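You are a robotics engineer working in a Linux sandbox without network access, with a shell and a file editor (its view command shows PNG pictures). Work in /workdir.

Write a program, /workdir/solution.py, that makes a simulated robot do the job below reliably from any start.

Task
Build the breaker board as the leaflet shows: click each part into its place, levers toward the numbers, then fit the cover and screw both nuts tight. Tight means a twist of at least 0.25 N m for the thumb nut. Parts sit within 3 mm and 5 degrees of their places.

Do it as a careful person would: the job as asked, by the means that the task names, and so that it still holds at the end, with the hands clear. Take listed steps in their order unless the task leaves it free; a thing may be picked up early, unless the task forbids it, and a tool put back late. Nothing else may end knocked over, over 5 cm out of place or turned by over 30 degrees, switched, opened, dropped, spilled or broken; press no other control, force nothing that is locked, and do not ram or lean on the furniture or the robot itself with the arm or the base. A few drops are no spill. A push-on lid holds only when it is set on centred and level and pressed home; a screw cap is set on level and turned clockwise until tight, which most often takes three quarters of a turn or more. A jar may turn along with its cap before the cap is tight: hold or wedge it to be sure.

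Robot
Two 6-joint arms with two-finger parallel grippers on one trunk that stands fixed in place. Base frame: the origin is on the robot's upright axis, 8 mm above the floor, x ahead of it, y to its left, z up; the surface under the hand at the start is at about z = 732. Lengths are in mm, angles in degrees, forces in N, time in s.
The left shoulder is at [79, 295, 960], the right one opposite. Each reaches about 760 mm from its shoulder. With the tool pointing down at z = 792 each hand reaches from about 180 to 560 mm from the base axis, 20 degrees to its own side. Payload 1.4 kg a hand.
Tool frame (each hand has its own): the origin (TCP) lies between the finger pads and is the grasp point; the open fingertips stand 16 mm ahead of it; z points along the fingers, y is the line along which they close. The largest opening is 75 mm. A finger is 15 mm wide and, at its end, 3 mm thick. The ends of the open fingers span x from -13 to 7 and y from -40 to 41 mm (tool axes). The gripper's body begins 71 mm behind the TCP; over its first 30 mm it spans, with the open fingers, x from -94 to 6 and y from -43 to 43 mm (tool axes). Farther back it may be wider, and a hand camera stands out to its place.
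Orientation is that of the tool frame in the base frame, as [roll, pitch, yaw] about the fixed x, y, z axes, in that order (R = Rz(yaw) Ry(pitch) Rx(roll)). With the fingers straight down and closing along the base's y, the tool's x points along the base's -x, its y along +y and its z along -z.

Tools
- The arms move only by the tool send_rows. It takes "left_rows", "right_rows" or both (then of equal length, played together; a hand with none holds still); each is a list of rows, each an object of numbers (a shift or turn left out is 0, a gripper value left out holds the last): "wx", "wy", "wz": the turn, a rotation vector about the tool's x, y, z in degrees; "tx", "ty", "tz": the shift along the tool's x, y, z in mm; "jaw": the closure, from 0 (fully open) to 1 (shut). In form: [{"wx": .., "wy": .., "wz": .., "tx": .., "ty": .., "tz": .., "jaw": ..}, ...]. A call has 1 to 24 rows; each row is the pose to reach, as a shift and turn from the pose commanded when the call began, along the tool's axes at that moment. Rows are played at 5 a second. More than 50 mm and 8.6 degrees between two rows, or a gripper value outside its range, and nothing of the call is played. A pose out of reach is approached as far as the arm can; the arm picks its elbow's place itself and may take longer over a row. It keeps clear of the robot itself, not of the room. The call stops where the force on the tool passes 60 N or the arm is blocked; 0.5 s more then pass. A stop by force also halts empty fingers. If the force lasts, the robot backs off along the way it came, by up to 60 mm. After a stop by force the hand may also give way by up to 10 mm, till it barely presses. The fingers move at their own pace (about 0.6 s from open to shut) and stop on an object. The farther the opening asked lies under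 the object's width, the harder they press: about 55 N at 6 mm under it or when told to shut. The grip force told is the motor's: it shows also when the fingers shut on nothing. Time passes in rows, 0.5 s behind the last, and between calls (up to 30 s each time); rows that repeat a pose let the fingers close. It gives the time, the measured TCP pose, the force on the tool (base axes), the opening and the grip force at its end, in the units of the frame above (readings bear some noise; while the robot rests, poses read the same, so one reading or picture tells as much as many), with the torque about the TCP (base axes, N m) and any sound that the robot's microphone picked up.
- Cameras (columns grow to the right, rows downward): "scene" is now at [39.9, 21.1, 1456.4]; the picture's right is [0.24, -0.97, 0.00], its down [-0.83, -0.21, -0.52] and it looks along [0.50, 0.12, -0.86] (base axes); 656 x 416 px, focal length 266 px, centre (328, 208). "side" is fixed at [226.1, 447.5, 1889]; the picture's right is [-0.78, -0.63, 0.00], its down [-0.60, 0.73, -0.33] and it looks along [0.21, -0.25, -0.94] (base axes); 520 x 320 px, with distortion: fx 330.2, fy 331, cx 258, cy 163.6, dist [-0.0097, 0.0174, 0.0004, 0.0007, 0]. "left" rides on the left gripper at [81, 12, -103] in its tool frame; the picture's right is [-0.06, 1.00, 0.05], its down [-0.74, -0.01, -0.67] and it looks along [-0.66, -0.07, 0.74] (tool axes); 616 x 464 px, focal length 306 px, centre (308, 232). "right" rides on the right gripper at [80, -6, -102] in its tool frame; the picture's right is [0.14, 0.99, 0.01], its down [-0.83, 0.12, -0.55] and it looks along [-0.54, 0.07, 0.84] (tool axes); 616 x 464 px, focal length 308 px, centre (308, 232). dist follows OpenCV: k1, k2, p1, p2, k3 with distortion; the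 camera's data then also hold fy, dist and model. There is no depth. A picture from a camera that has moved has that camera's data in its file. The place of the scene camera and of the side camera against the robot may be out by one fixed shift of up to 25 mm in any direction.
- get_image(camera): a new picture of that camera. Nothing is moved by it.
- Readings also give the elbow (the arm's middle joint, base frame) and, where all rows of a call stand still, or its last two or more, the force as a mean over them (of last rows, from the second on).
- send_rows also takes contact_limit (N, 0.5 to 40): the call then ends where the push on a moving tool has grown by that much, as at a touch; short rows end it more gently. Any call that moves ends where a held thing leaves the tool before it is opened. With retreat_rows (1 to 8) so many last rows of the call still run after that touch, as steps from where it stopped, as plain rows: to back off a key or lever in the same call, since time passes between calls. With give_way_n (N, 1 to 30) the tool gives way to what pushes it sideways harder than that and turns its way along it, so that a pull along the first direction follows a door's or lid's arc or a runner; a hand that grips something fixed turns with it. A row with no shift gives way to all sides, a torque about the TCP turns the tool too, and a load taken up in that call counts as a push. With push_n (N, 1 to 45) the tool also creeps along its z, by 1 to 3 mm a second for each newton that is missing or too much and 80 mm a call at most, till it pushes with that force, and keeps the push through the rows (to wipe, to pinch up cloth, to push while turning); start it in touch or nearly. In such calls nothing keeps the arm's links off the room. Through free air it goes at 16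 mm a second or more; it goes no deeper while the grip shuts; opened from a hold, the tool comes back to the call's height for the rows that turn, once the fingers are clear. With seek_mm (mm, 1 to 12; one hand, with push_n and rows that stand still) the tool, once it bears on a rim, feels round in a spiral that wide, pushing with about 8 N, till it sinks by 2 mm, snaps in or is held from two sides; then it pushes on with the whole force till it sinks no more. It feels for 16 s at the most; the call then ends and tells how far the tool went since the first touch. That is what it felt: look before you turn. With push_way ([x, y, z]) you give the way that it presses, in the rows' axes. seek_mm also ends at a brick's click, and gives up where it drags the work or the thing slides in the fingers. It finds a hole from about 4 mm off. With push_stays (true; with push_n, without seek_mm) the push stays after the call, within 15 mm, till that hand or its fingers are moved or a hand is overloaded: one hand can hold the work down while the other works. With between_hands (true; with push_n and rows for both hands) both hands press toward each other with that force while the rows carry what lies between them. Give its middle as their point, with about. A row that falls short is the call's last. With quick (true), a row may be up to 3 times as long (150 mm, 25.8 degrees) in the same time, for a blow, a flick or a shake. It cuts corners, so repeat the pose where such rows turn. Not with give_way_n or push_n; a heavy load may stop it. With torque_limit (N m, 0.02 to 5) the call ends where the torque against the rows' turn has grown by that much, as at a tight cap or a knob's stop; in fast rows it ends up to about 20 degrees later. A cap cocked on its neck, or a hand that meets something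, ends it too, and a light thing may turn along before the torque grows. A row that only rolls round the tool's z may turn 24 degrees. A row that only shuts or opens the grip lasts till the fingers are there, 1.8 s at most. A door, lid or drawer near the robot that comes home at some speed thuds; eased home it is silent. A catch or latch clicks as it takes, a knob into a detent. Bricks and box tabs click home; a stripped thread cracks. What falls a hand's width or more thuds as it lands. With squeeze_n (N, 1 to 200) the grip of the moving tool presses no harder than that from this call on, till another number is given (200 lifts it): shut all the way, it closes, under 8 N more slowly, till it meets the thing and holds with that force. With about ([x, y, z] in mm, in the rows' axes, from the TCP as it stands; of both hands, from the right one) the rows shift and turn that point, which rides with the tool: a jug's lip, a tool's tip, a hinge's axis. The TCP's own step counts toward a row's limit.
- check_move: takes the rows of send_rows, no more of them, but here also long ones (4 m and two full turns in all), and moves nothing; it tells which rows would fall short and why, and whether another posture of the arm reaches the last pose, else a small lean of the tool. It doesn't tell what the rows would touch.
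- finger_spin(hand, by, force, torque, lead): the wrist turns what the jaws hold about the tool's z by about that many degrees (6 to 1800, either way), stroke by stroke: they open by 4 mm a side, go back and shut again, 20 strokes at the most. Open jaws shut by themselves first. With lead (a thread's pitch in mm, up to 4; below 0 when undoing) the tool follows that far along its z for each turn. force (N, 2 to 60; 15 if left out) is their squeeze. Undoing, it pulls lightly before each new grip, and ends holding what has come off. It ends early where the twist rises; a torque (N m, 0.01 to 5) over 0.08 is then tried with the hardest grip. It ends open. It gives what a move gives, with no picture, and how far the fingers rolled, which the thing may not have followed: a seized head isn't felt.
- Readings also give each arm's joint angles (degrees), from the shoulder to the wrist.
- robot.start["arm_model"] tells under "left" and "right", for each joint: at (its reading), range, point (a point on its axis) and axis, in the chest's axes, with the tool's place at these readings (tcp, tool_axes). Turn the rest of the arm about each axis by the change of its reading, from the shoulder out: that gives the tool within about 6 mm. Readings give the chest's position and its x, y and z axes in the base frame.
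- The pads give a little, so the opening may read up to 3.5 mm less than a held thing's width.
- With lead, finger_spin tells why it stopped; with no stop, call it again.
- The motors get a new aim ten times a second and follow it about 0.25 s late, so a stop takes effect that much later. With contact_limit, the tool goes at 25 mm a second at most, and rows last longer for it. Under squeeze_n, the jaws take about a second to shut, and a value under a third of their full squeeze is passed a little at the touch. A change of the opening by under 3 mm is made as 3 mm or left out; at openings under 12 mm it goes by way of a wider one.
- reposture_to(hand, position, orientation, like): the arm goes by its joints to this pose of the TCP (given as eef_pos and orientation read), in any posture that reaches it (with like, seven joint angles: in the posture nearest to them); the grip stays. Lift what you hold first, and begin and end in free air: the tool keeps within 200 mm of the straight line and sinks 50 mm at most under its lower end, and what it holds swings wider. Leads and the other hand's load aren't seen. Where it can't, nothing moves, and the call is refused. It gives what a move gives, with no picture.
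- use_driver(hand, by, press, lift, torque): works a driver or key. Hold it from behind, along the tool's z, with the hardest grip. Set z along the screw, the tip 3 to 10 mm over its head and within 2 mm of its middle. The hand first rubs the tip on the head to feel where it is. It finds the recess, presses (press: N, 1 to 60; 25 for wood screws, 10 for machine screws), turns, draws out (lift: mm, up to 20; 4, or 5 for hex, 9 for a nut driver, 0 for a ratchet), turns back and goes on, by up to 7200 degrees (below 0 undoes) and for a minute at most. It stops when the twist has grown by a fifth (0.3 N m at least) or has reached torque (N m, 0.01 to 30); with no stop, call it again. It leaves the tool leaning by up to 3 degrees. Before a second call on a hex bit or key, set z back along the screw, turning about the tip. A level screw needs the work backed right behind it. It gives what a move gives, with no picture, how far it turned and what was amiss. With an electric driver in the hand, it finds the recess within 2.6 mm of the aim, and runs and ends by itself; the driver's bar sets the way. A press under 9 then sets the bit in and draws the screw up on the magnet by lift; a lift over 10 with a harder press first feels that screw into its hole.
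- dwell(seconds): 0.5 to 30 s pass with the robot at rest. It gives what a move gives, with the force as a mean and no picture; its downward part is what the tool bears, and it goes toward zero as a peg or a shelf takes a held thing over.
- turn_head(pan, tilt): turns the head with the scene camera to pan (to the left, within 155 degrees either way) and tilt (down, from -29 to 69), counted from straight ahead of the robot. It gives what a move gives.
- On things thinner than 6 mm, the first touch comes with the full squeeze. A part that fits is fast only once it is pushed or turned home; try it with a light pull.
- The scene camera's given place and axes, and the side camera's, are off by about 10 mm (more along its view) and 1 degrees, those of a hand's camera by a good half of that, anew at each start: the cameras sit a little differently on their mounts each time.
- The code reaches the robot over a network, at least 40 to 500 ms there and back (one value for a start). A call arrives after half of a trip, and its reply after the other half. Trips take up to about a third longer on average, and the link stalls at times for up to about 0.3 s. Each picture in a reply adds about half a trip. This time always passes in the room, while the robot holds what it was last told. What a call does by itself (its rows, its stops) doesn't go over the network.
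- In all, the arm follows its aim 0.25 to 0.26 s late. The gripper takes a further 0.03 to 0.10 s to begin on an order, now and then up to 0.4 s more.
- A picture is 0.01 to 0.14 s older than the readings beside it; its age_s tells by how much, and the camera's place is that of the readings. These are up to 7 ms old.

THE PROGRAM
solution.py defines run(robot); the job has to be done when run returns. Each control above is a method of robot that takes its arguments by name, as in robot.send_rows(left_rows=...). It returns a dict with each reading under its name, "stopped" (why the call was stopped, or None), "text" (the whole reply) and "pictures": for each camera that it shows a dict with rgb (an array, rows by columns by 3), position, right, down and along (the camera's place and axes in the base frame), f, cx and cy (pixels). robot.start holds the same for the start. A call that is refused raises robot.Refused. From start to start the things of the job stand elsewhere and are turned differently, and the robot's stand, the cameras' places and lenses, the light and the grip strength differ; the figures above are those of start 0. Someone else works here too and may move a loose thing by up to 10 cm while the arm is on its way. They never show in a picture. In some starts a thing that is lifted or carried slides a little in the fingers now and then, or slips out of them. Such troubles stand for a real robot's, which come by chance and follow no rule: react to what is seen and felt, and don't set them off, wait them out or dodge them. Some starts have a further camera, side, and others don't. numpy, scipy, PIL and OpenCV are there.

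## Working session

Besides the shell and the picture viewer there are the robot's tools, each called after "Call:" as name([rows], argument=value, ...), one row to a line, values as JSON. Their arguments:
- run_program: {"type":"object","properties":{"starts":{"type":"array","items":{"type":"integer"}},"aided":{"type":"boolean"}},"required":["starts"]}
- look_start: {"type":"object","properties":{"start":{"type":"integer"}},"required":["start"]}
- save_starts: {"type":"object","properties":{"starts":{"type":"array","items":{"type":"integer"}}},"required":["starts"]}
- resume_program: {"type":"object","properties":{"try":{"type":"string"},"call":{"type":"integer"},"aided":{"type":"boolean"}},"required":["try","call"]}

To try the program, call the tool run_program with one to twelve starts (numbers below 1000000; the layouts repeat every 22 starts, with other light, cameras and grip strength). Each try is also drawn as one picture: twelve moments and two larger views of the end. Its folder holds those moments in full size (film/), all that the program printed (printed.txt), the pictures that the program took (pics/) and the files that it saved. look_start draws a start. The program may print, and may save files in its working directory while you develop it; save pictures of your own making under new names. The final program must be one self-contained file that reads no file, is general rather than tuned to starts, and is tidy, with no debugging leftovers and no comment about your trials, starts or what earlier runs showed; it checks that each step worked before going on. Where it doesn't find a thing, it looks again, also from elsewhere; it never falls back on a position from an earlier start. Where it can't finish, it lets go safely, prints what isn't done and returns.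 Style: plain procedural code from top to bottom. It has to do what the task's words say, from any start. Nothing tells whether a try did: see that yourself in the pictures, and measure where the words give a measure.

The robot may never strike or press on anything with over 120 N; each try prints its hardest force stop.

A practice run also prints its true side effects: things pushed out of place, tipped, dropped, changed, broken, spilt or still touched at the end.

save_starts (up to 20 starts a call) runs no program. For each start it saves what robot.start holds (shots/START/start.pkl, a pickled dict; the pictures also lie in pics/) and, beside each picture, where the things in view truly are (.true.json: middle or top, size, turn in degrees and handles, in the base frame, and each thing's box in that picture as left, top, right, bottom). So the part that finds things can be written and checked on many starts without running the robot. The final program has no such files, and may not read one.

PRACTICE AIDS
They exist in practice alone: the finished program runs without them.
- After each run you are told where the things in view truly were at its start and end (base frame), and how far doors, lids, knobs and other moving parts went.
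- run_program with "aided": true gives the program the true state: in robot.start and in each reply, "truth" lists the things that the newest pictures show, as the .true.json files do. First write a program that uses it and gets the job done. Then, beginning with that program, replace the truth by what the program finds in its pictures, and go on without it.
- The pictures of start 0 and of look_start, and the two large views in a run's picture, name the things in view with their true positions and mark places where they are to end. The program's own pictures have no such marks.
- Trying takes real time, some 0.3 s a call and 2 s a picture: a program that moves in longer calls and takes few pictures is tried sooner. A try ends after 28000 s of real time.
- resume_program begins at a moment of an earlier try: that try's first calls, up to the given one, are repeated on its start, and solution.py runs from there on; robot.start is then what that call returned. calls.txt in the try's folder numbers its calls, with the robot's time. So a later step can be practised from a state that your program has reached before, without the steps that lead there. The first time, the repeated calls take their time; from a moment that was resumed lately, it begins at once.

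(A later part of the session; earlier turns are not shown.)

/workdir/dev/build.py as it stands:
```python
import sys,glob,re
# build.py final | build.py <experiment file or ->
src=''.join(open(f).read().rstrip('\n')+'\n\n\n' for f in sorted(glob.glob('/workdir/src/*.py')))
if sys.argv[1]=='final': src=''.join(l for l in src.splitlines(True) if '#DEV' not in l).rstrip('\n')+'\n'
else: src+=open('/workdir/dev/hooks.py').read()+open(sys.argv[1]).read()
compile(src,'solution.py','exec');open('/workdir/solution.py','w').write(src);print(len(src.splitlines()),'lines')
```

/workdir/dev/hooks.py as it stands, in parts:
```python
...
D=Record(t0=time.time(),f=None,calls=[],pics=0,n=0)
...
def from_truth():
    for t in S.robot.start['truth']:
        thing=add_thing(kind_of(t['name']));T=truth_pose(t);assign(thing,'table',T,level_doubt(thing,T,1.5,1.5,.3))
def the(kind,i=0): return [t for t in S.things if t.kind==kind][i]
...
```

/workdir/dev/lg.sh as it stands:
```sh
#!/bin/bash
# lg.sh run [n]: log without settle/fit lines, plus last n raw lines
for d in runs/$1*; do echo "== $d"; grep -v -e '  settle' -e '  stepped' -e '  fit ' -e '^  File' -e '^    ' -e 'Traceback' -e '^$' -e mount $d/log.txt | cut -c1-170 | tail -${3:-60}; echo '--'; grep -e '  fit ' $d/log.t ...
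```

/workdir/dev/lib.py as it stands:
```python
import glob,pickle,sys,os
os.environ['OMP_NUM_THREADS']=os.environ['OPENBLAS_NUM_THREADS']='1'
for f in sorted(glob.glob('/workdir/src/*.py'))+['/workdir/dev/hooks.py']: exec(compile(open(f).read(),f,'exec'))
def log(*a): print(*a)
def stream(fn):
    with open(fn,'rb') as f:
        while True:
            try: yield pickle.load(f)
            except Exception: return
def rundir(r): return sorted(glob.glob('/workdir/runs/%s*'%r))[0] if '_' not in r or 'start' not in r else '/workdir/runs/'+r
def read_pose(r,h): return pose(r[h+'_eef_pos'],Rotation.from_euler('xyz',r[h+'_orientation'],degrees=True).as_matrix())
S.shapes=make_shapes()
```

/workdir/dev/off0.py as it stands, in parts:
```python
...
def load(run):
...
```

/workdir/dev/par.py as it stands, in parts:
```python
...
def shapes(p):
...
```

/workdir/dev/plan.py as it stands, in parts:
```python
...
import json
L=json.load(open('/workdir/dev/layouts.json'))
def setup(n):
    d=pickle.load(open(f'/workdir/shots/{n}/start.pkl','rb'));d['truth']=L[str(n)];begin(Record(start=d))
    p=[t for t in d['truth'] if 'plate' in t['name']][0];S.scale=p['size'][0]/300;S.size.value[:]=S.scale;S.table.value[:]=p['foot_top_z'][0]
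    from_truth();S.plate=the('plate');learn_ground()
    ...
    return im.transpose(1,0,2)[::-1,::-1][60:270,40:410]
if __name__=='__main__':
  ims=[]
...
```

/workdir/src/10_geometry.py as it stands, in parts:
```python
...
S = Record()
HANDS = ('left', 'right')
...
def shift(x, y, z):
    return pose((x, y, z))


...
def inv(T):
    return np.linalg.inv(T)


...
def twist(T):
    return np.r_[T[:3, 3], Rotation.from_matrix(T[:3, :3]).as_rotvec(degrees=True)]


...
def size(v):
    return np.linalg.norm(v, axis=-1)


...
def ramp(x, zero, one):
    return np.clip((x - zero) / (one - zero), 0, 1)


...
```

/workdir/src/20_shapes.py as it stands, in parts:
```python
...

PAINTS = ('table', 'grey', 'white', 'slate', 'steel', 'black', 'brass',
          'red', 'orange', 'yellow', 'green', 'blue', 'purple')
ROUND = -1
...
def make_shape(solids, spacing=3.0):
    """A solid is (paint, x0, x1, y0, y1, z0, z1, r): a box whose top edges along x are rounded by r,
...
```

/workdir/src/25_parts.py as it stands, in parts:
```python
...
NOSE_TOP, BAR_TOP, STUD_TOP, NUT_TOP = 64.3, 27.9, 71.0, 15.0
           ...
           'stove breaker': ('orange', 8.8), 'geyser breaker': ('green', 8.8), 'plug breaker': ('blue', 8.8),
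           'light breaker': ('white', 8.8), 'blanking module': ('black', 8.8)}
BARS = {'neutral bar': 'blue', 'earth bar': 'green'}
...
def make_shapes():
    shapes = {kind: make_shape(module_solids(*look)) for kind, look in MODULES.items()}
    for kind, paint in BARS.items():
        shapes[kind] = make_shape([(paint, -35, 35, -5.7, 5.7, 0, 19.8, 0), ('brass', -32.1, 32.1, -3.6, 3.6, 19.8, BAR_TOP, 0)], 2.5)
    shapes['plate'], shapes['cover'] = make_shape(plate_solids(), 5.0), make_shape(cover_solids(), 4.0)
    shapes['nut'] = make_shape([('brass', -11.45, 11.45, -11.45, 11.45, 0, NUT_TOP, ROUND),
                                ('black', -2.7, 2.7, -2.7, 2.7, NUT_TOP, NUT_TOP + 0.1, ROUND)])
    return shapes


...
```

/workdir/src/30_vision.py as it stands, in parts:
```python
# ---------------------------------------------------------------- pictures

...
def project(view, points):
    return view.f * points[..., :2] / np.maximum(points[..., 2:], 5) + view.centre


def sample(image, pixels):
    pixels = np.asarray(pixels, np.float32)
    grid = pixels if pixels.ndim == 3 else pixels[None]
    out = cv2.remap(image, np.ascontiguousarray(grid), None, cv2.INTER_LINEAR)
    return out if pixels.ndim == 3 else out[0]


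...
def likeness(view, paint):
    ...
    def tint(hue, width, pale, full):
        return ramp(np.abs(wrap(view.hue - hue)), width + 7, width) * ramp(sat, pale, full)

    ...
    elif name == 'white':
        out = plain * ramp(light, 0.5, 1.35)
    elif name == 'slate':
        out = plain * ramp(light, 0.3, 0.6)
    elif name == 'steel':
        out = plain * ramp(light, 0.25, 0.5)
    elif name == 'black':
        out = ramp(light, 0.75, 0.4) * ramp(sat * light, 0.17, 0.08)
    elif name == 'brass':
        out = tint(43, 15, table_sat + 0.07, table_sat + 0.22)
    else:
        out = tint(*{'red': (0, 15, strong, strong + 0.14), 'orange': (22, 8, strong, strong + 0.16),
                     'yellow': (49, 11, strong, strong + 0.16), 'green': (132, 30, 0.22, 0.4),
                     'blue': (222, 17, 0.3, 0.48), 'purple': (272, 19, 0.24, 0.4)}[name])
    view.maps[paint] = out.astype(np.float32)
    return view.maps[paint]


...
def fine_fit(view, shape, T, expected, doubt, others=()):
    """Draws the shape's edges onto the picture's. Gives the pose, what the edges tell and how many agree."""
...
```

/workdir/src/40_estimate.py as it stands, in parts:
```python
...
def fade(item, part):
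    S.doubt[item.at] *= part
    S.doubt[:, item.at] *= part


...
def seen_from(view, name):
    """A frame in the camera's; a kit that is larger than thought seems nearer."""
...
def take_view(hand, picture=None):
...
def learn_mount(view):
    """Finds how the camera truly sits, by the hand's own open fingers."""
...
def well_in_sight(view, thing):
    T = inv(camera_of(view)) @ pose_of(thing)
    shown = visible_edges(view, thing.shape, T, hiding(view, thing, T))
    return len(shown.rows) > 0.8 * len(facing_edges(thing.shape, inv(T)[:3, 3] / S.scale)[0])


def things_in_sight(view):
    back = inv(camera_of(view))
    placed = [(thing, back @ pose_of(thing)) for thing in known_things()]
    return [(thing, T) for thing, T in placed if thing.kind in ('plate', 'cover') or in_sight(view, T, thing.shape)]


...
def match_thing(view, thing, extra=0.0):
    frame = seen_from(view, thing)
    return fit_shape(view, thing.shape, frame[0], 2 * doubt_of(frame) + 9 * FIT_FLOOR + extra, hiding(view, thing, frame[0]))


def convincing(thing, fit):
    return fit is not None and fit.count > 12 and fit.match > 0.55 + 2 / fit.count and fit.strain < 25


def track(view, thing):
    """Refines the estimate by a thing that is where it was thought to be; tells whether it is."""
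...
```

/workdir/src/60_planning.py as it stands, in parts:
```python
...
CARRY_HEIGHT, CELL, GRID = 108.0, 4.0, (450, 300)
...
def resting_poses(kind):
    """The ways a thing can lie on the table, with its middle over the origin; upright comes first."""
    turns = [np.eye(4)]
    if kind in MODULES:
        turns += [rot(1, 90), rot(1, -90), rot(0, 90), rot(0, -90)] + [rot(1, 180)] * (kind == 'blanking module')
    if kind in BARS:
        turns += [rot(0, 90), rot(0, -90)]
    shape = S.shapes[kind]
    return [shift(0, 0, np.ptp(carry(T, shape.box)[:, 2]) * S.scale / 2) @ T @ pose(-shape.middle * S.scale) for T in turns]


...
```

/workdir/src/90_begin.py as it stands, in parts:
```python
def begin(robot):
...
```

View /workdir/v/a.png

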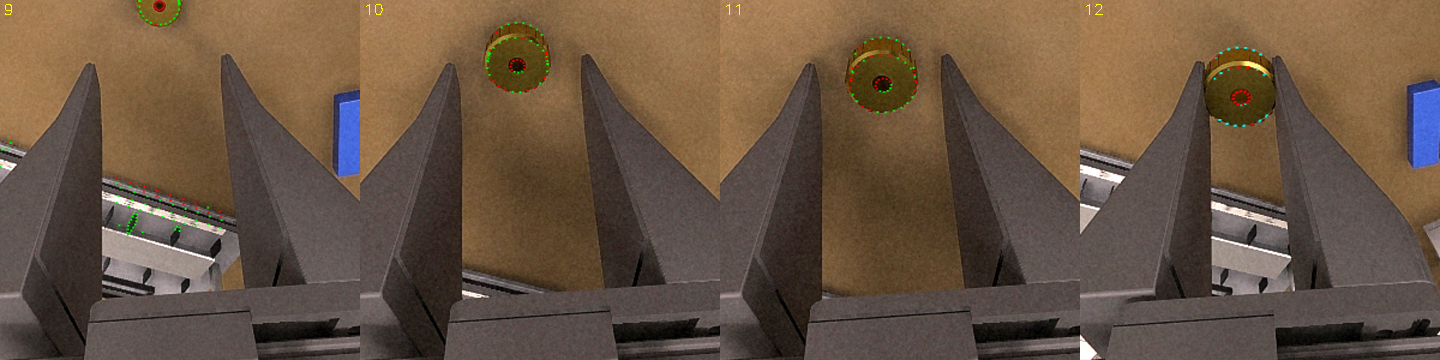

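```bash
cd /workdir && python3 dev/show.py 013_start3 5 3 250,150,335,250 10-12 && cp v/a.png v/b.png && python3 - <<'EOF'
exec(open('/workdir/dev/lib.py').read())
F=[f for f in stream('runs/013_start1/fits.pkl') if f[0]==16 and f[1]=='nut'];c=F[0][3].mean(0).astype(int);print(c)
os.system('python3 dev/show.py 013_start1 8 1 %d,%d,%d,%d 16'%(c[0]-25,c[1]-31,c[0]+25,c[1]+31))
a=cv2.imread('v/a.png');b=cv2.imread('v/b.png');cv2.imwrite('v/a.png',np.hstack([b[:496],a[:496]]))
EOF
```

```text
[277  74]
```

View /workdir/v/a.png

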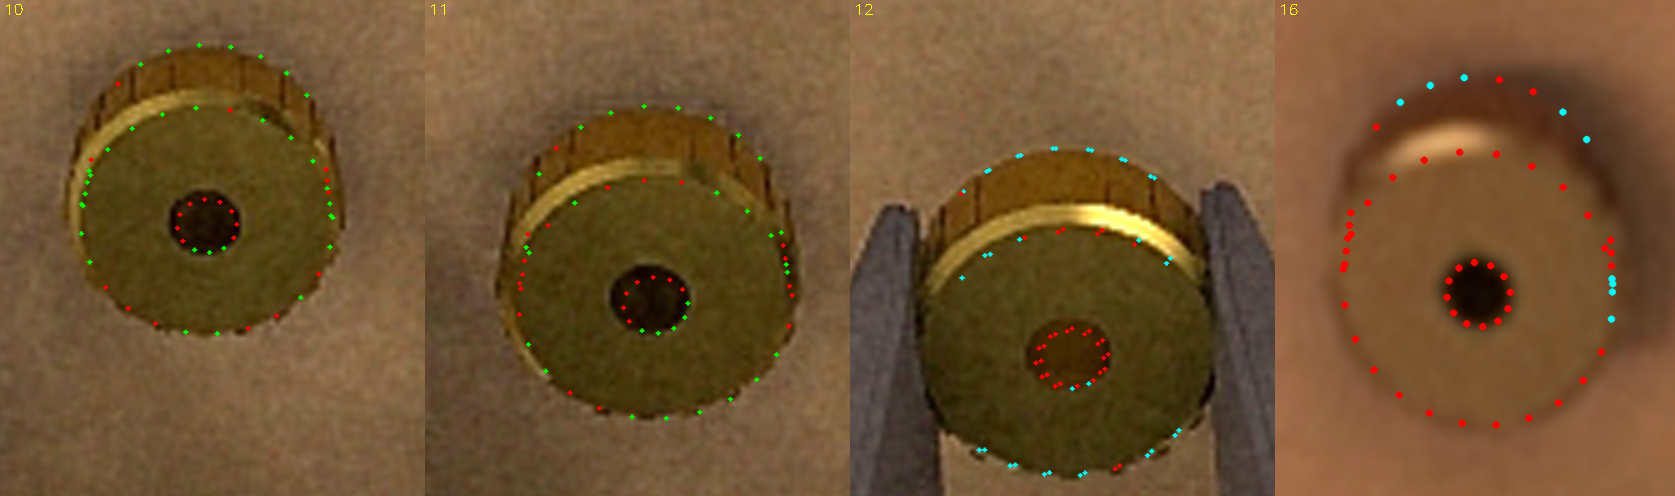

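```bash
cd /workdir && ls shots/1 shots/1/pics && python3 - <<'EOF'
exec(open('/workdir/dev/lib.py').read())
import json
ims=[]
for n in range(24):
    for h in HANDS:
        t=json.load(open(glob.glob(f'shots/{n}/pics/*{h}.true.json')[0]));im=cv2.imread(glob.glob(f'shots/{n}/pics/*{h}.png')[0])
        t=t if isinstance(t,list) else t.get('things',t)
        for o in t:
            if 'nut' in o['name']:
                if not ims: print(o)
                b=[v for k,v in o.items() if 'box' in k][0];c=((b[0]+b[2])/2,(b[1]+b[3])/2)
                p=cv2.resize(cv2.getRectSubPix(im,(48,48),c),None,fx=2.5,fy=2.5,interpolation=cv2.INTER_CUBIC);cv2.putText(p,str(n)+h[0],(2,12),0,.4,(255,255,255));ims.append(p)
ims+=[ims[0]*0]*(-len(ims)%13)
cv2.imwrite('v/a.png',np.vstack([np.hstack(ims[i:i+13]) for i in range(0,len(ims),13)]))
L=json.load(open('dev/layouts.json'))
print(np.mean([np.array([t['size'] for t in L[k] if 'nut' in t['name']][0])/[t['size'][0]/300 for t in L[k] if 'plate' in t['name']][0] for k in L],0))
EOF
```

```text
shots/1:
pics
start.pkl

shots/1/pics:
000_left.json
000_left.png
000_left.true.json
000_right.json
000_right.png
000_right.true.json
000_scene.json
000_scene.png
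000_scene.true.json
000_side.json
000_side.png
000_side.true.json
{'name': 'thumb nut', 'centre': [748.0, -63.0, 739.0], 'size': [26.0, 24.0, 15.0], 'yaw': -169.0, 'tilt': 0, 'foot_top_z': [732.0, 747.0]}Traceback (most recent call last):
  File "<stdin>", line 11, in <module>
IndexError: list index out of range
```

View /workdir/v/a.png

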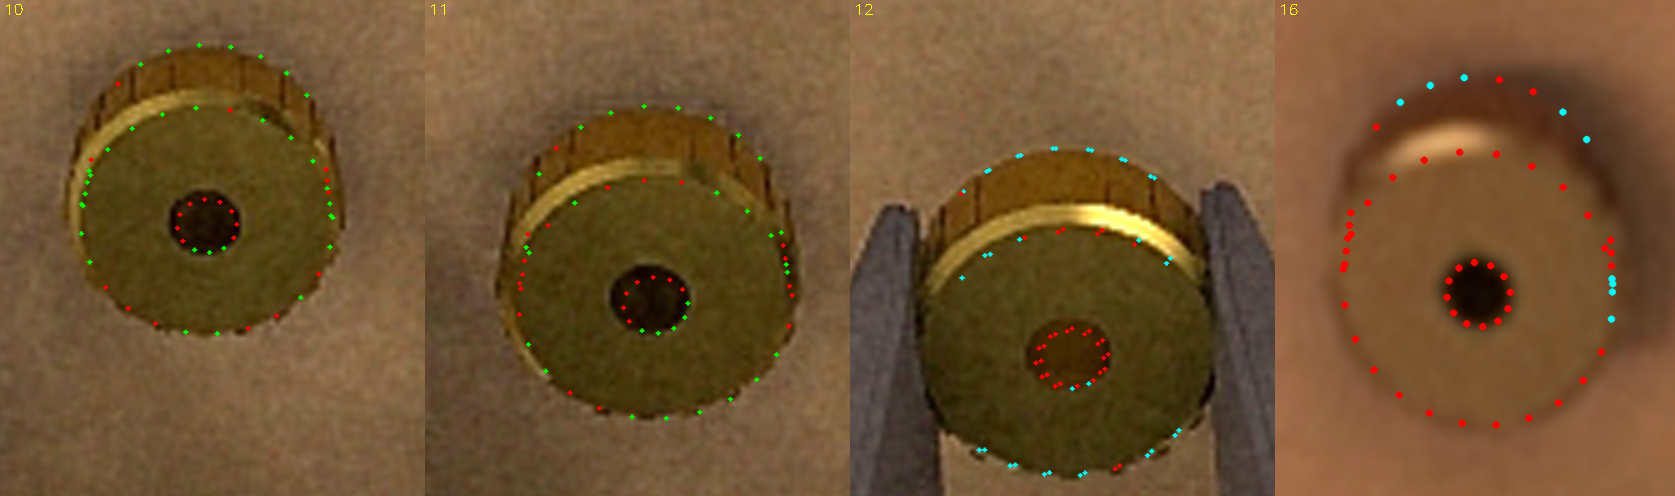

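```bash
cd /workdir && python3 - <<'EOF'
exec(open('/workdir/dev/lib.py').read())
import json
ims=[];keys=set()
for n in range(24):
    for h in HANDS:
        t=json.load(open(glob.glob(f'shots/{n}/pics/*{h}.true.json')[0]));im=cv2.imread(glob.glob(f'shots/{n}/pics/*{h}.png')[0])
        t=t if isinstance(t,list) else t.get('things',t)
        for o in t:
            keys|=set(o)
            b=[v for k,v in o.items() if 'box' in k]
            if 'nut' in o['name'] and b:
                b=b[0];c=((b[0]+b[2])/2,(b[1]+b[3])/2)
                p=cv2.resize(cv2.getRectSubPix(im,(48,48),c),None,fx=2.5,fy=2.5,interpolation=cv2.INTER_CUBIC);cv2.putText(p,str(n)+h[0],(2,12),0,.4,(255,255,255));ims.append(p)
print(keys)
ims+=[ims[0]*0]*(-len(ims)%13)
cv2.imwrite('v/a.png',np.vstack([np.hstack(ims[i:i+13]) for i in range(0,len(ims),13)]))
L=json.load(open('dev/layouts.json'))
print(np.mean([np.array([t['size'] for t in L[k] if 'nut' in t['name']][0])/[t['size'][0]/300 for t in L[k] if 'plate' in t['name']][0] for k in L],0))
EOF
```

```text
{'box', 'yaw', 'tilt', 'name', 'foot_top_z', 'size', 'centre'}
[25.14 23.7  14.9 ]
```

View /workdir/v/a.png

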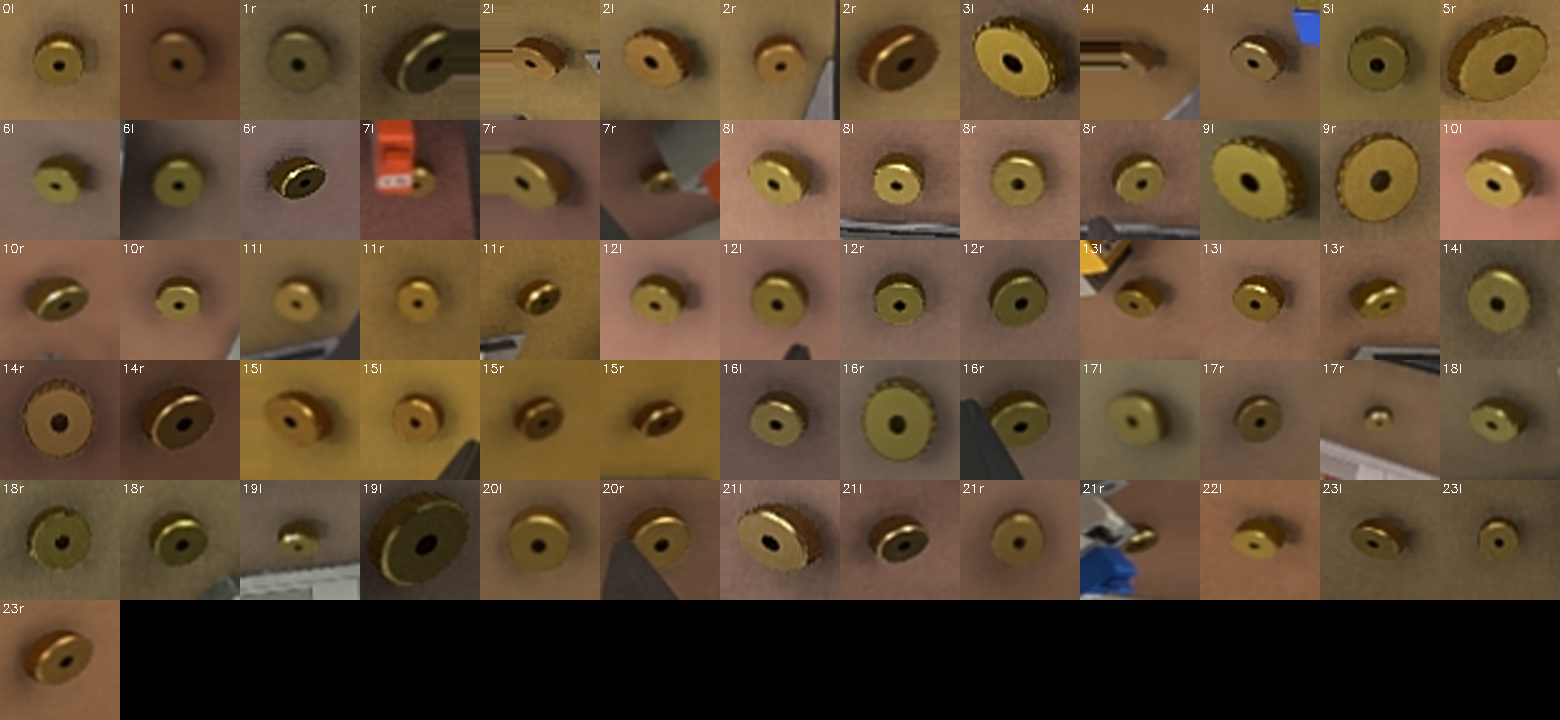

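```bash
cd /workdir && python3 - <<'EOF'
def sub(p,a,b):
    p='/workdir/src/'+p;s=open(p).read();assert s.count(a)==1,(p,a,s.count(a));open(p,'w').write(s.replace(a,b))
open('/workdir/dev/sub.py','w').write('''import glob
def sub(p,a,b):
    p=glob.glob('/workdir/src/%s*'%p)[0] if '/' not in p else '/workdir/'+p;s=open(p).read();assert s.count(a)==1,(p,a,s.count(a));open(p,'w').write(s.replace(a,b))
def redef(p,name,new):
    import re
    p=glob.glob('/workdir/src/%s*'%p)[0];s=open(p).read();m=re.search(r'^def %s\\(.*?(?=^\\S|\\Z)'%name,s,re.S|re.M);assert m,name
    open(p,'w').write((s[:m.start()]+(new.strip('\\n')+'\\n\\n\\n' if new else '')+s[m.end():]).rstrip('\\n')+'\\n')
''')
sub('20_shapes.py',"'black', 'brass',","'black', 'brass', 'brass top', 'hole',")
sub('25_parts.py',"""[('brass', -11.45, 11.45, -11.45, 11.45, 0, NUT_TOP, ROUND),
                                ('black', -2.7, 2.7, -2.7, 2.7, NUT_TOP, NUT_TOP + 0.1, ROUND)])""",
"""[(paint, -r, r, -r, r, low, high, ROUND) for paint, r, low, high in (
        ('brass', 11.7, 0.6, 13.4), ('brass top', 10.5, 14.8, 14.9), ('hole', 3.1, 14.9, NUT_TOP))])""")
sub('30_vision.py',"""    elif name == 'brass':
        out = tint(43, 15, table_sat + 0.07, table_sat + 0.22)
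""","""    elif name in ('brass', 'brass top'):
        out = tint(42, 24, 0.2, 0.35) * ramp(sat * view.hue - table_sat * table_hue, -9, 10)
    elif name == 'hole':
        out = ramp(view.value / (cv2.morphologyEx(view.value, cv2.MORPH_CLOSE, np.ones((21, 21))) + 1), 1.15, 0.6)
""")
sub('60_planning.py',"22.9","23.4")
EOF
cat > dev/match.py <<'EOF'
exec(open('/workdir/dev/lib.py').read())
import json,collections
L=json.load(open('/workdir/dev/layouts.json'))
def note_fit(*a): pass
def load(n):
    d=pickle.load(open(f'/workdir/shots/{n}/start.pkl','rb'));tr={}
    for f in glob.glob(f'/workdir/shots/{n}/pics/*.true.json'):
        t=json.load(open(f))
        for o in (t if isinstance(t,list) else t['things']): tr[o['name'],tuple(o['centre'])]=o
    d['truth']=list(tr.values());begin(Record(start=d));return d
def calibrated(n):
    d=load(n);p=[t for t in d['truth'] if 'plate' in t['name']][0];S.scale=p['size'][0]/300;S.size.value[:]=S.scale;S.table.value[:]=p['foot_top_z'][0];fade(S.size,.1);fade(S.table,.1)
    from_truth();views=[]
    for h in HANDS:
        learn_mount(take_view(h,d['pictures'][h]));v=take_view(h,d['pictures'][h]);views.append(v)
        ts=[t for t,T in sorted(things_in_sight(v),key=lambda i:size(i[1][:3,3])+400*(i[0].kind in('nut','blanking module','light breaker','cover','plate')))]
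        for t in ts: track(v,t)
    return views
if __name__=='__main__':
  R=collections.defaultdict(list);ims=[]
  for n in range(int(sys.argv[1]),int(sys.argv[2])):
    for v in calibrated(n):
        for t,T in things_in_sight(v):
            if well_in_sight(v,t) and size(T[:3,3])<420:
                f=match_thing(v,t)
                if f is None: continue
                R[t.kind].append(f.match)
                if not convincing(t,f):
                    c=f.edges.pixel.mean(0);w=int(np.ptp(f.edges.pixel,axis=0).max()*1.3);k=150/w
                    im=cv2.resize(cv2.getRectSubPix(cv2.convertScaleAbs(v.rgb[...,::-1],alpha=130/v.table[2]),(w,w),tuple(c)),(150,150),interpolation=cv2.INTER_CUBIC)
                    for p,x in zip(f.edges.pixel,f.weight): cv2.circle(im,tuple(np.int32(((p-c)*k+74.5)*16)),14,(0,255,0) if x>.15 else (255,0,255),-1,16,4)
                    cv2.putText(im,'%d%s %.2f'%(n,v.hand[0],f.match),(2,12),0,.4,(255,255,255));ims.append(im)
  for k,m in R.items(): print(k,len(m),np.percentile(m,[0,10,50]))
  ims=ims[:40];ims+=[ims[0]*0]*(-len(ims)%10);cv2.imwrite('/workdir/v/a.png',np.vstack([np.hstack(ims[i:i+10]) for i in range(0,len(ims),10)]))
EOF
time python3 dev/match.py 0 24
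```

```text
blanking module 9 [0.73 0.85 0.93]
nut 22 [0.61 0.66 0.83]
earth leakage unit 9 [0.76 0.78 0.89]
surge arrester 6 [0.64 0.73 0.85]
geyser breaker 4 [0.82 0.83 0.85]
neutral bar 19 [0.73 0.8  0.9 ]
earth bar 13 [0.78 0.83 0.95]
main switch 9 [0.76 0.87 0.94]
light breaker 6 [0.69 0.77 0.95]
plug breaker 7 [0.63 0.7  0.79]
stove breaker 3 [0.76 0.78 0.85]Traceback (most recent call last):
  File "/workdir/dev/match.py", line 34, in <module>
    ims=ims[:40];ims+=[ims[0]*0]*(-len(ims)%10);cv2.imwrite('/workdir/v/a.png',np.vstack([np.hstack(ims[i:i+10]) for i in range(0,len(ims),10)]))
                       ~~~^^^
IndexError: list index out of range

real	0m27.740s
user	0m27.775s
sys	0m0.372s
```

View /workdir/v/a.png

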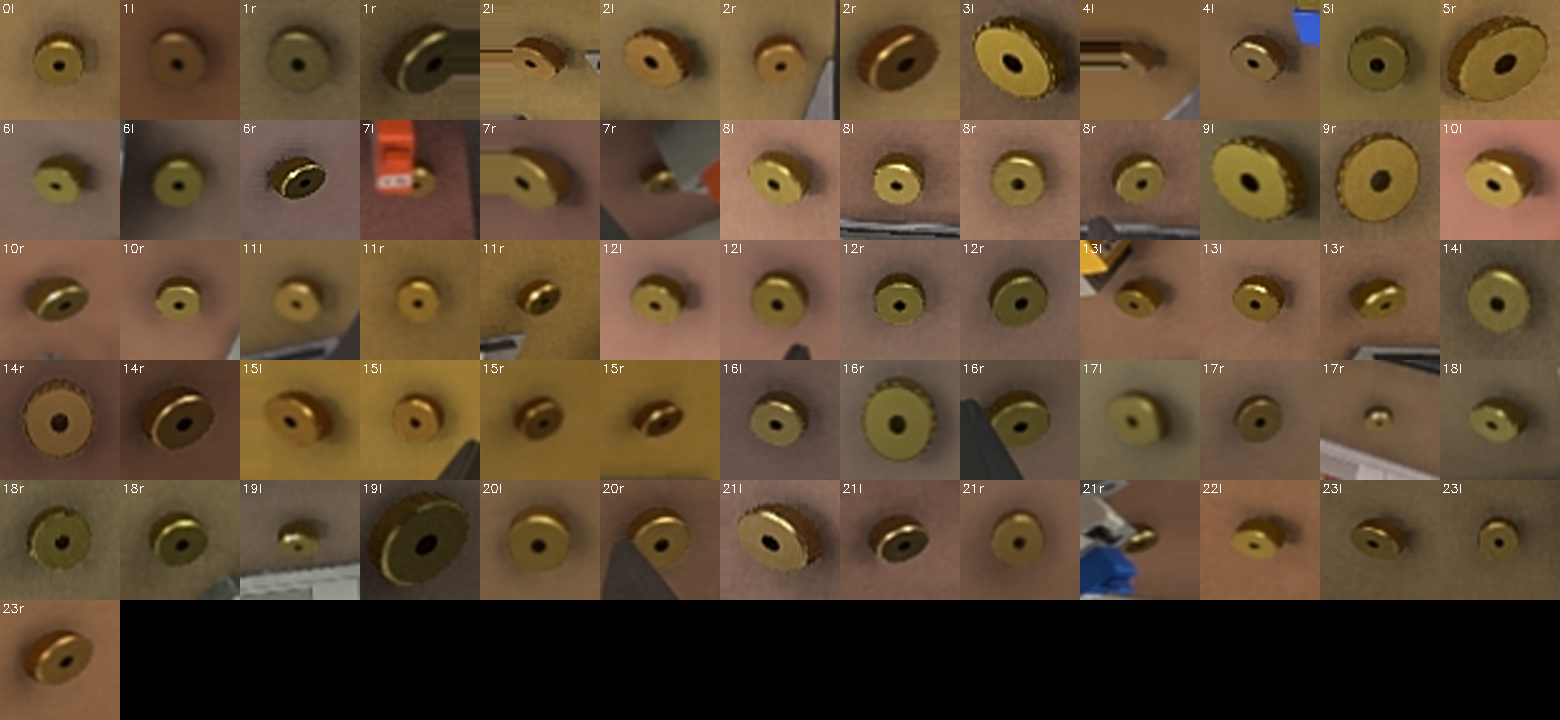

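```bash
cd /workdir && cat >> dev/lib.py <<'EOF'
def restore(run,i):
    d=rundir(run);h,rec,st=pickle.load(open(d+'/p%04d.pkl'%i,'rb'));vars(S).update(st);S.grips={};S.lane=np.zeros(GRID,np.uint8)
    for t in S.things: t.shape=S.shapes[t.kind]
    D.pics=i;D.truth=rec['truth'];return take_view(h,dict(rec['data'],rgb=cv2.imread(d+'/p%04d.jpg'%i)[...,::-1]))
FITS=[]
def note_fit(view,thing,fit,found):
    if fit is None: print('  fit',D.pics,thing.kind,None);return
    print('  fit',D.pics,thing.kind,'OK' if found else 'no','m%.2f n%d s%.1f'%(fit.match,fit.count,fit.strain),np.round(twist(inv(seen_from(view,thing)[0])@fit.T),1));FITS.append(fit)
def overlay(v,fits,k=2,crop=None):
    im=cv2.resize(cv2.convertScaleAbs(v.rgb[...,::-1],alpha=min(1.8,110/v.table[2])),None,fx=k,fy=k,interpolation=cv2.INTER_CUBIC)
    for f in fits:
        for p,w in zip(f.edges.pixel,f.weight): cv2.circle(im,tuple(np.int32(((p+.5)*k-.5)*16)),int(7*k),(0,255,0) if w>.15 else (0,0,255),-1,16,4)
    return im if crop is None else im[int(crop[1]*k):int(crop[3]*k),int(crop[0]*k):int(crop[2]*k)]
EOF
python3 - <<'EOF'
exec(open('/workdir/dev/lib.py').read())
for r,i in(('013_start3',10),('013_start3',11),('013_start3',12),('013_start1',16)):
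    v=restore(r,i);track(v,the('nut',1))
EOF
python3 dev/build.py dev/e4.py
```

```text
  fit 10 nut OK m0.72 n61 s8.1 [-1.6 -0.   6.2  0.1  0.5 -0. ]
  fit 11 nut OK m0.68 n60 s3.7 [-0.6  0.1  2.7  0.2  0.1  0. ]
  fit 12 nut OK m0.74 n36 s1.4 [-1.1  0.7  2.4  0.5  1.2 -0. ]
  fit 16 nut no m0.55 n62 s0.9 [-0.1 -3.2 -0.3 -0.1  0.   0. ]
1743 lines
```

Call:
run_program(starts=[1,3], aided=true)

```text
start 1: the program ran to its end; ended at 69 s after 44 calls; force stops 0; side effects: none; picture: runs/014_start1/film.png
truly, at the start (base frame, mm): breaker board back plate middle [562.0, 89.0, 766.0], turned -88.0 degrees; breaker board cover middle [529.0, 414.0, 765.0], turned -88.0 degrees; main switch middle [384.0, 523.0, 750.0], turned -8.0 degrees; earth leakage unit middle [586.0, -500.0, 750.0], turned -19.0 degrees; surge arrester middle [408.0, 199.0, 767.0], turned 122.0 degrees; stove circuit breaker middle [621.0, -122.0, 767.0], turned -88.0 degrees; geyser circuit breaker middle [395.0, 393.0, 767.0], turned -108.0 degrees; plug circuit breaker middle [549.0, -179.0, 767.0], turned -66.0 degrees; plug circuit breaker middle [528.0, -409.0, 767.0], turned 125.0 degrees; light circuit breaker middle [529.0, -319.0, 767.0], turned -62.0 degrees; light circuit breaker middle [411.0, -370.0, 767.0], turned -72.0 degrees; blanking module middle [234.0, 434.0, 741.0], turned -169.0 degrees; neutral bar middle [396.0, 311.0, 738.0], turned -93.0 degrees; earth bar middle [411.0, -133.0, 738.0], turned -49.0 degrees; thumb nut middle [414.0, -232.0, 739.0], turned 173.0 degrees; thumb nut middle [413.0, 129.0, 739.0], turned -9.0 degrees
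truly, at the end (base frame, mm): breaker board back plate middle [562.0, 89.0, 766.0], turned -88.0 degrees; breaker board cover middle [529.0, 414.0, 765.0], turned -88.0 degrees; main switch middle [384.0, 523.0, 750.0], turned -8.0 degrees; earth leakage unit middle [586.0, -500.0, 750.0], turned -19.0 degrees; surge arrester middle [303.0, 273.0, 767.0], turned -1.0 degrees; stove circuit breaker middle [621.0, -122.0, 767.0], turned -88.0 degrees; geyser circuit breaker middle [395.0, 393.0, 767.0], turned -108.0 degrees; plug circuit breaker middle [549.0, -179.0, 767.0], turned -66.0 degrees; plug circuit breaker middle [528.0, -409.0, 767.0], turned 125.0 degrees; light circuit breaker middle [529.0, -319.0, 767.0], turned -62.0 degrees; light circuit breaker middle [411.0, -370.0, 767.0], turned -72.0 degrees; blanking module middle [234.0, 434.0, 741.0], turned -169.0 degrees; neutral bar middle [396.0, 311.0, 738.0], turned -93.0 degrees; earth bar middle [411.0, -133.0, 738.0], turned -49.0 degrees; thumb nut middle [414.0, -232.0, 739.0], turned 173.0 degrees; thumb nut middle [413.0, 129.0, 739.0], turned -9.0 degrees

start 3: the program ran to its end; ended at 206 s after 123 calls; force stops 0; side effects: nb neutral is still touched; picture: runs/014_start3/film.png
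truly, at the start (base frame, mm): breaker board back plate middle [514.0, 135.0, 780.0], turned -68.0 degrees; breaker board cover middle [465.0, 485.0, 779.0], turned -94.0 degrees; main switch middle [496.0, -396.0, 764.0], turned 41.0 degrees; earth leakage unit middle [191.0, 490.0, 764.0], turned -83.0 degrees; surge arrester middle [302.0, 327.0, 781.0], turned -100.0 degrees; stove circuit breaker middle [311.0, 366.0, 781.0], turned 88.0 degrees; geyser circuit breaker middle [470.0, -192.0, 781.0], turned -108.0 degrees; plug circuit breaker middle [574.0, -337.0, 781.0], turned 76.0 degrees; plug circuit breaker middle [514.0, -92.0, 781.0], turned 104.0 degrees; light circuit breaker middle [378.0, -318.0, 781.0], turned -133.0 degrees; light circuit breaker middle [569.0, -154.0, 781.0], turned 96.0 degrees; blanking module middle [324.0, 501.0, 754.0], turned 50.0 degrees; neutral bar middle [279.0, 206.0, 751.0], turned -120.0 degrees; earth bar middle [285.0, -170.0, 751.0], turned 148.0 degrees; thumb nut middle [567.0, -217.0, 752.0], turned 8.0 degrees; thumb nut middle [316.0, 37.0, 752.0], turned 81.0 degrees
truly, at the end (base frame, mm): breaker board back plate middle [327.0, 49.0, 780.0], turned -79.0 degrees; breaker board cover middle [465.0, 485.0, 779.0], turned -94.0 degrees; main switch middle [496.0, -396.0, 764.0], turned 41.0 degrees; earth leakage unit middle [191.0, 490.0, 764.0], turned -83.0 degrees; surge arrester middle [302.0, 327.0, 781.0], turned -100.0 degrees; stove circuit breaker middle [311.0, 366.0, 781.0], turned 88.0 degrees; geyser circuit breaker middle [470.0, -192.0, 781.0], turned -108.0 degrees; plug circuit breaker middle [574.0, -337.0, 781.0], turned 76.0 degrees; plug circuit breaker middle [514.0, -92.0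, 781.0], turned 104.0 degrees; light circuit breaker middle [378.0, -318.0, 781.0], turned -133.0 degrees; light circuit breaker middle [569.0, -154.0, 781.0], turned 96.0 degrees; blanking module middle [324.0, 501.0, 754.0], turned 50.0 degrees; neutral bar middle [367.0, 7.0, 926.0], turned -160.0 degrees; earth bar middle [285.0, -170.0, 751.0], turned 148.0 degrees; thumb nut middle [567.0, -217.0, 752.0], turned 8.0 degrees; thumb nut middle [231.0, 278.0, 752.0], turned 63.0 degrees
```

```bash
cd /workdir && dev/lg.sh 014 4
```

```text
== runs/014_start1
[14 20/20] DRAG [355.     0.   728.57] 13.748914013907095 ['surge arrester', 'earth bar', 'nut']
[14 20/20] PLAN surge arrester left cost 8.2 spot [304.   276.   728.57] q [-14.  35.  17.  33.   5. -45.]
[24 36/33]   round surge arrester [-0.78 -0.29 -2.77 -0.66  0.26  0.05]
[25 37/34]   pinch surge arrester 16.858646477008676 16.5
[28 41/40]   held [ 0.21  0.09  1.99  0.93 -0.59 -0.08]
[41 60/69] PLAN nut left cost 9.6 spot [252.   336.   729.62] q [-26.  42.  13.  32.  15. -77.]
<run_path>.Setback: the nut isn't where it was
--
[40 59/67]     fit 15 neutral bar OK m0.68 n70 s1.0 [-0.4  1.3 -1.   0.4  0.  -0.1]
[40 59/67]     fit 15 surge arrester OK m0.61 n113 s0.5 [-2.3 -0.3  0.4 -0.   0.3  0.3]
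[44 68/75]     fit 16 plate OK m0.92 n394 s3.6 [ 5.  -0.5  0.3  0.3 -0.6 -0.2]
[44 68/75]     fit 16 nut no m0.49 n63 s1.0 [-0.5  1.3  1.1 -0.1  0.2 -0.1]
== runs/014_start3
[13 19/19] DRAG [330.    50.   750.34] 12.79414457665754 ['neutral bar', 'nut']
[13 19/20] PLAN nut left cost 8.4 spot [236.   276.   750.34] q [-45.  44.   4.  42.   0.  -6.]
[23 38/35]   round nut [ 0.59 -1.13 -2.38 -0.03  0.46  0.14]
[24 39/36]   pinch nut 23.140991217984027 23.5
[27 42/41]   held [ 0.97  0.05  1.71  0.14 -5.86  0.  ]
[39 61/64] PLAN neutral bar right cost 20.5 spot [ 371.66 -245.11  754.45] q [68. 52. -4.  5. -5.  6.]
[50 83/81]   round neutral bar [-1.5  -0.17 -2.45  0.01  0.31  0.04]
[51 84/82]   pinch neutral bar 27.591181836827108 27.0
[54 88/87]   held [-0.15  0.04  2.15  0.74 -0.62 -0.02]
[76 124/121]   round plate [ 0.56  1.34 -0.15 -0.07  0.98 -0.3 ]
[85 138/134]   round plate [ 2.08 -0.2   0.66  0.36  0.45 -0.16]
[86 139/135]   pinch plate 10.878243734949756 10.7
[88 142/138]   pinch plate 10.878243734949756 10.7
[99 160/163] PLAN neutral bar right cost 7.5 spot False q [ 7. 39. 14. 37. -0. 25.]
[109 178/177]   round neutral bar [-0.78 -0.68  0.32  0.58  0.95  0.17]
[110 179/178]   pinch neutral bar 27.591181836827108 27.0
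[113 182/183]   held [ 0.74  0.03 -0.39  0.03 -0.58  0.57]
[113 182/183]   meeting 15.089526439258233 217 [[ -0.93   0.18  -0.31 370.  ]
 [ -0.34  -0.71   0.62   0.  ]
 [ -0.11   0.68   0.72 920.4 ]
 [  0.     0.     0.     1.  ]]
<run_path>.Setback: the neutral bar can't be made out in the other hand
--
[113 182/183]     fit 34 neutral bar OK m0.91 n87 s0.1 [ 0.1  0.3  0.3  0.2 -0.6  0.4]
[119 200/205]     fit 35 neutral bar OK m0.90 n87 s0.4 [-0.  -0.3  0.1  0.2 -0.1 -0.5]
[121 202/210]     fit 36 neutral bar no m0.55 n77 s1.8 [-3.7 -0.7 -0.9 -0.2  0.1  0.1]
[123 205/214]     fit 37 neutral bar no m0.57 n76 s1.9 [-3.3 -1.1  1.2 -1.1  0.3 -0. ]
```

```bash
cd /workdir && python3 dev/show.py 014_start3 1 3 35-37 && cp v/a.png v/b.png && python3 - <<'EOF'
exec(open('/workdir/dev/lib.py').read())
out=[]
for r,i,k,n in(('014_start1',16,'nut',1),('014_start3',37,'neutral bar',0),('013_start3',10,'nut',1),('014_start1',15,'surge arrester',0)):
    v=restore(r,i);FITS.clear();track(v,the(k,n));c=FITS[0].edges.pixel.mean(0);w=np.ptp(FITS[0].edges.pixel,axis=0).max()*.65
    out.append(cv2.resize(overlay(v,FITS,230/w,[max(0,c[0]-w),max(0,c[1]-w),c[0]+w,c[1]+w]),(462,462)));print(v.table,v.hue[int(c[1])+6,int(c[0])],v.saturation[int(c[1])+6,int(c[0])],S.arms[v.hand].casts[0])
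cv2.imwrite('v/a.png',np.vstack([cv2.imread('v/b.png'),np.hstack(out)]))
EOF
```

```text
  fit 16 nut no m0.53 n62 s1.5 [-0.3 -3.3  1.9 -0.2  0.   0. ]
(30.04901885986328, 0.4540998637676239, 85.98320007324219) 32.576027 0.6391943 [1.13 0.97 0.91]
  fit 37 neutral bar no m0.57 n76 s1.9 [-3.3 -1.1  1.1 -1.1  0.3 -0. ]
(44.848670959472656, 0.2814387083053589, 89.45114135742188) 43.133305 0.37704718 [1.11 0.97 0.91]
  fit 10 nut OK m0.72 n61 s8.1 [-1.6 -0.   6.2  0.1  0.5 -0. ]
(40.76380920410156, 0.37685903906822205, 86.81791687011719) 31.030575 0.7430974 [1.11 0.97 0.91]
  fit 15 surge arrester OK m0.60 n112 s0.3 [-1.3 -0.2  0.8 -0.   0.2  0.2]
(28.629180908203125, 0.37502193450927734, 90.64112091064453) 262.46124 0.46979335 [1.13 0.97 0.91]
```

View /workdir/v/a.png

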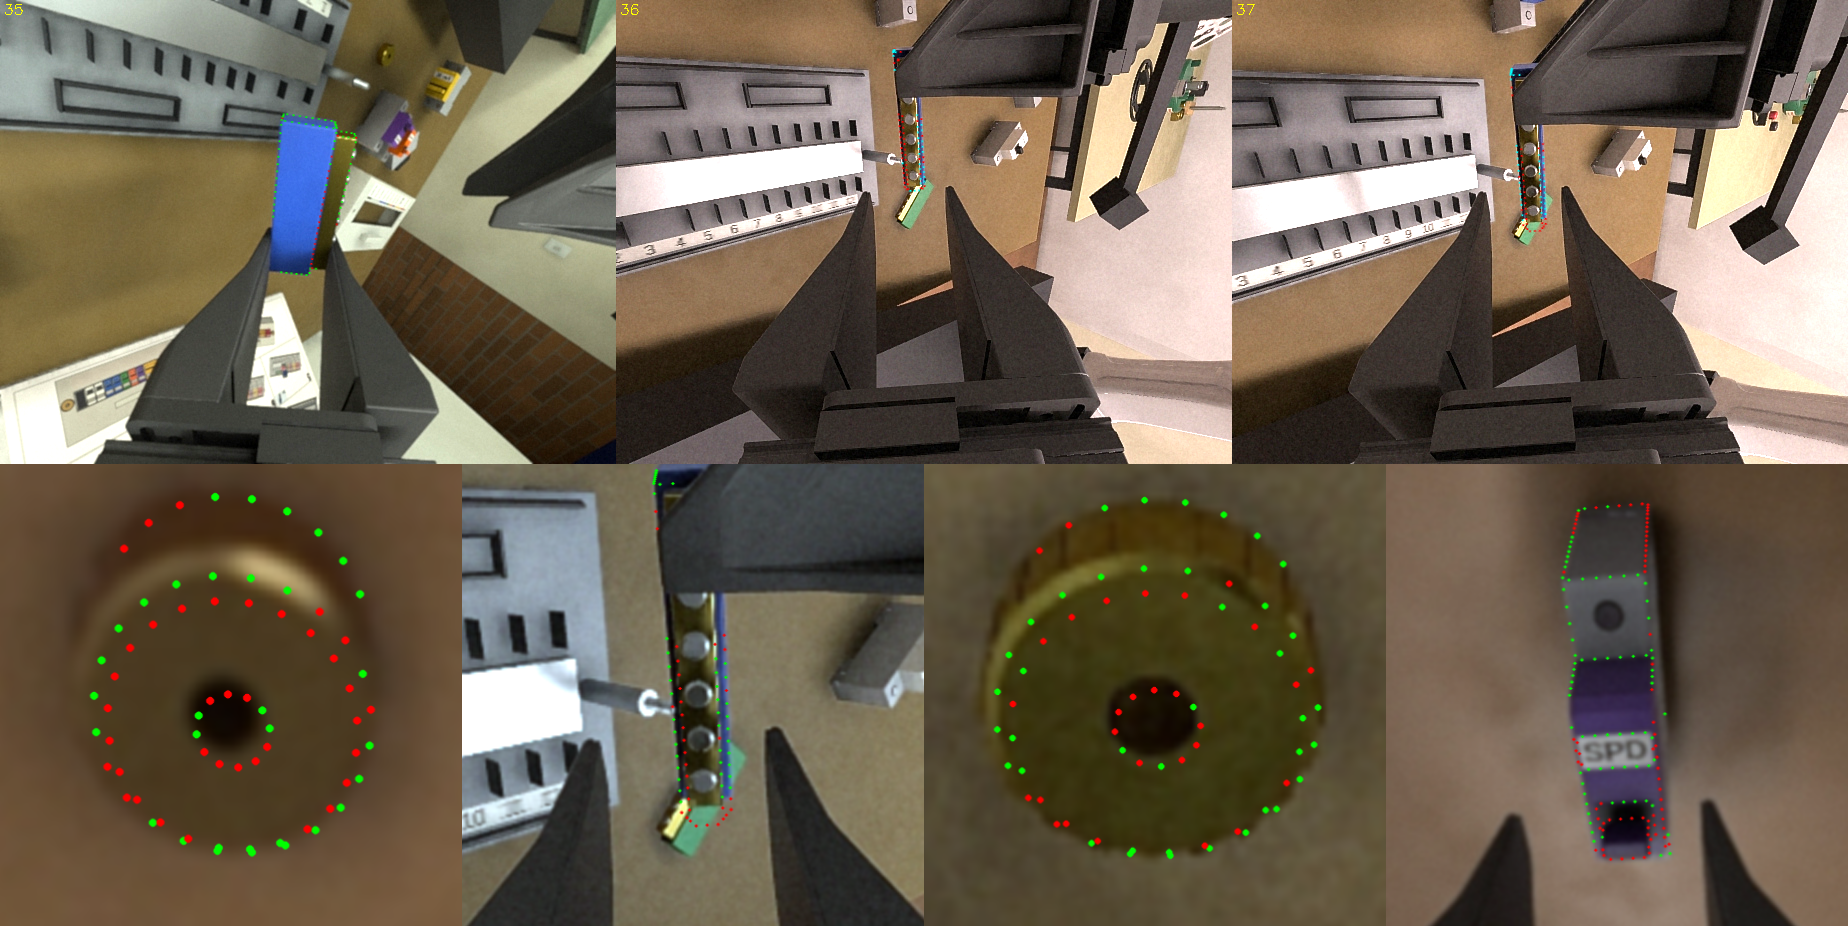

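```bash
cd /workdir && python3 - <<'EOF'
exec(open('/workdir/dev/lib.py').read())
from scipy.optimize import minimize
import copy
def note_fit(*a): pass
cases=[]
for r,i in(('013_start3',9),('013_start3',10),('014_start3',9),('014_start3',10),('014_start3',11),('014_start1',16)):
    v=restore(r,i);track(v,the('plate'));t=the('nut',1);fr=seen_from(v,t);cases.append((v,fr[0],S.scale))
def score(p,show=False):
    sh=make_shape([(pa,-r,r,-r,r,lo,hi,ROUND) for pa,r,lo,hi in(('brass',p[0],p[1],p[2]),('brass top',p[3],p[4]-.1,p[4]),('hole',p[5],p[4],p[4]+.1))]);m=[]
    for v,T,s in cases:
        S.scale=s;f=max((fine_fit(v,sh,T@shift(a,b,0),T,np.diag([4,4,1.2,.3,.3,.1])**2) for a,b in((0,0),(2,0),(-2,0),(0,2),(0,-2))),key=lambda f:f.match);m.append((f.match,np.mean(np.exp(-(f.miss/.6)**2)),twist(inv(T)@f.T)[2]))
    if show: print(np.array(m).T)
    return np.mean(m,0)[1]
p=np.array([12.4,.6,13.4,11.2,14.9,3.3]);best=score(p,1)
for st in(.4,.2,.2):
  for k in range(6):
    for d in(st,-st):
        while True:
            q=p.copy();q[k]+=d;s=score(q)
            if s<=best: break
            p,best=q,s
print(p,score(p,1))
v=restore('014_start3',37);t=the('neutral bar');f=match_thing(v,t)
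# rectified top view of the bar
xs,ys=np.meshgrid(np.arange(-45,45,.07),np.arange(-10,10,.07));X=np.stack([xs,ys,xs*0+27.9],-1)*S.scale
a=sample(v.rgb,project(v,X@f.T[:3,:3].T+f.T[:3,3]))
v=restore('014_start3',31);t=the('neutral bar');f=match_thing(v,t);sg=np.sign(inv(f.T)[1,3])
xs,ys=np.meshgrid(np.arange(-45,45,.07),np.arange(15,35,.07));X=np.stack([xs,xs*0+sg*3.6,ys],-1)*S.scale
b=sample(v.rgb,project(v,X@f.T[:3,:3].T+f.T[:3,3]));im=np.vstack([a,b])[...,::-1]*1.5
for x in range(-40,41,10): im[275:295,int((x+45)/.07)]=(0,0,255)
cv2.imwrite('v/a.png',im)
EOF
```

```text
[[0.9  0.75 0.93 0.83 0.81 0.69]
 [0.56 0.48 0.54 0.53 0.51 0.35]
 [0.58 0.01 0.77 1.59 1.33 0.62]]
[[ 0.82  0.79  0.95  0.89  0.82  0.71]
 [ 0.66  0.63  0.77  0.66  0.61  0.38]
 [-0.64 -0.08 -1.05 -0.01 -0.14 -0.47]]
[13.4  0.4 13.4 11.6 15.3  3.3] 0.6163163512348534[ WARN:0@4.050] global loadsave.cpp:1063 imwrite_ Unsupported depth image for selected encoder is fallbacked to CV_8U.
```

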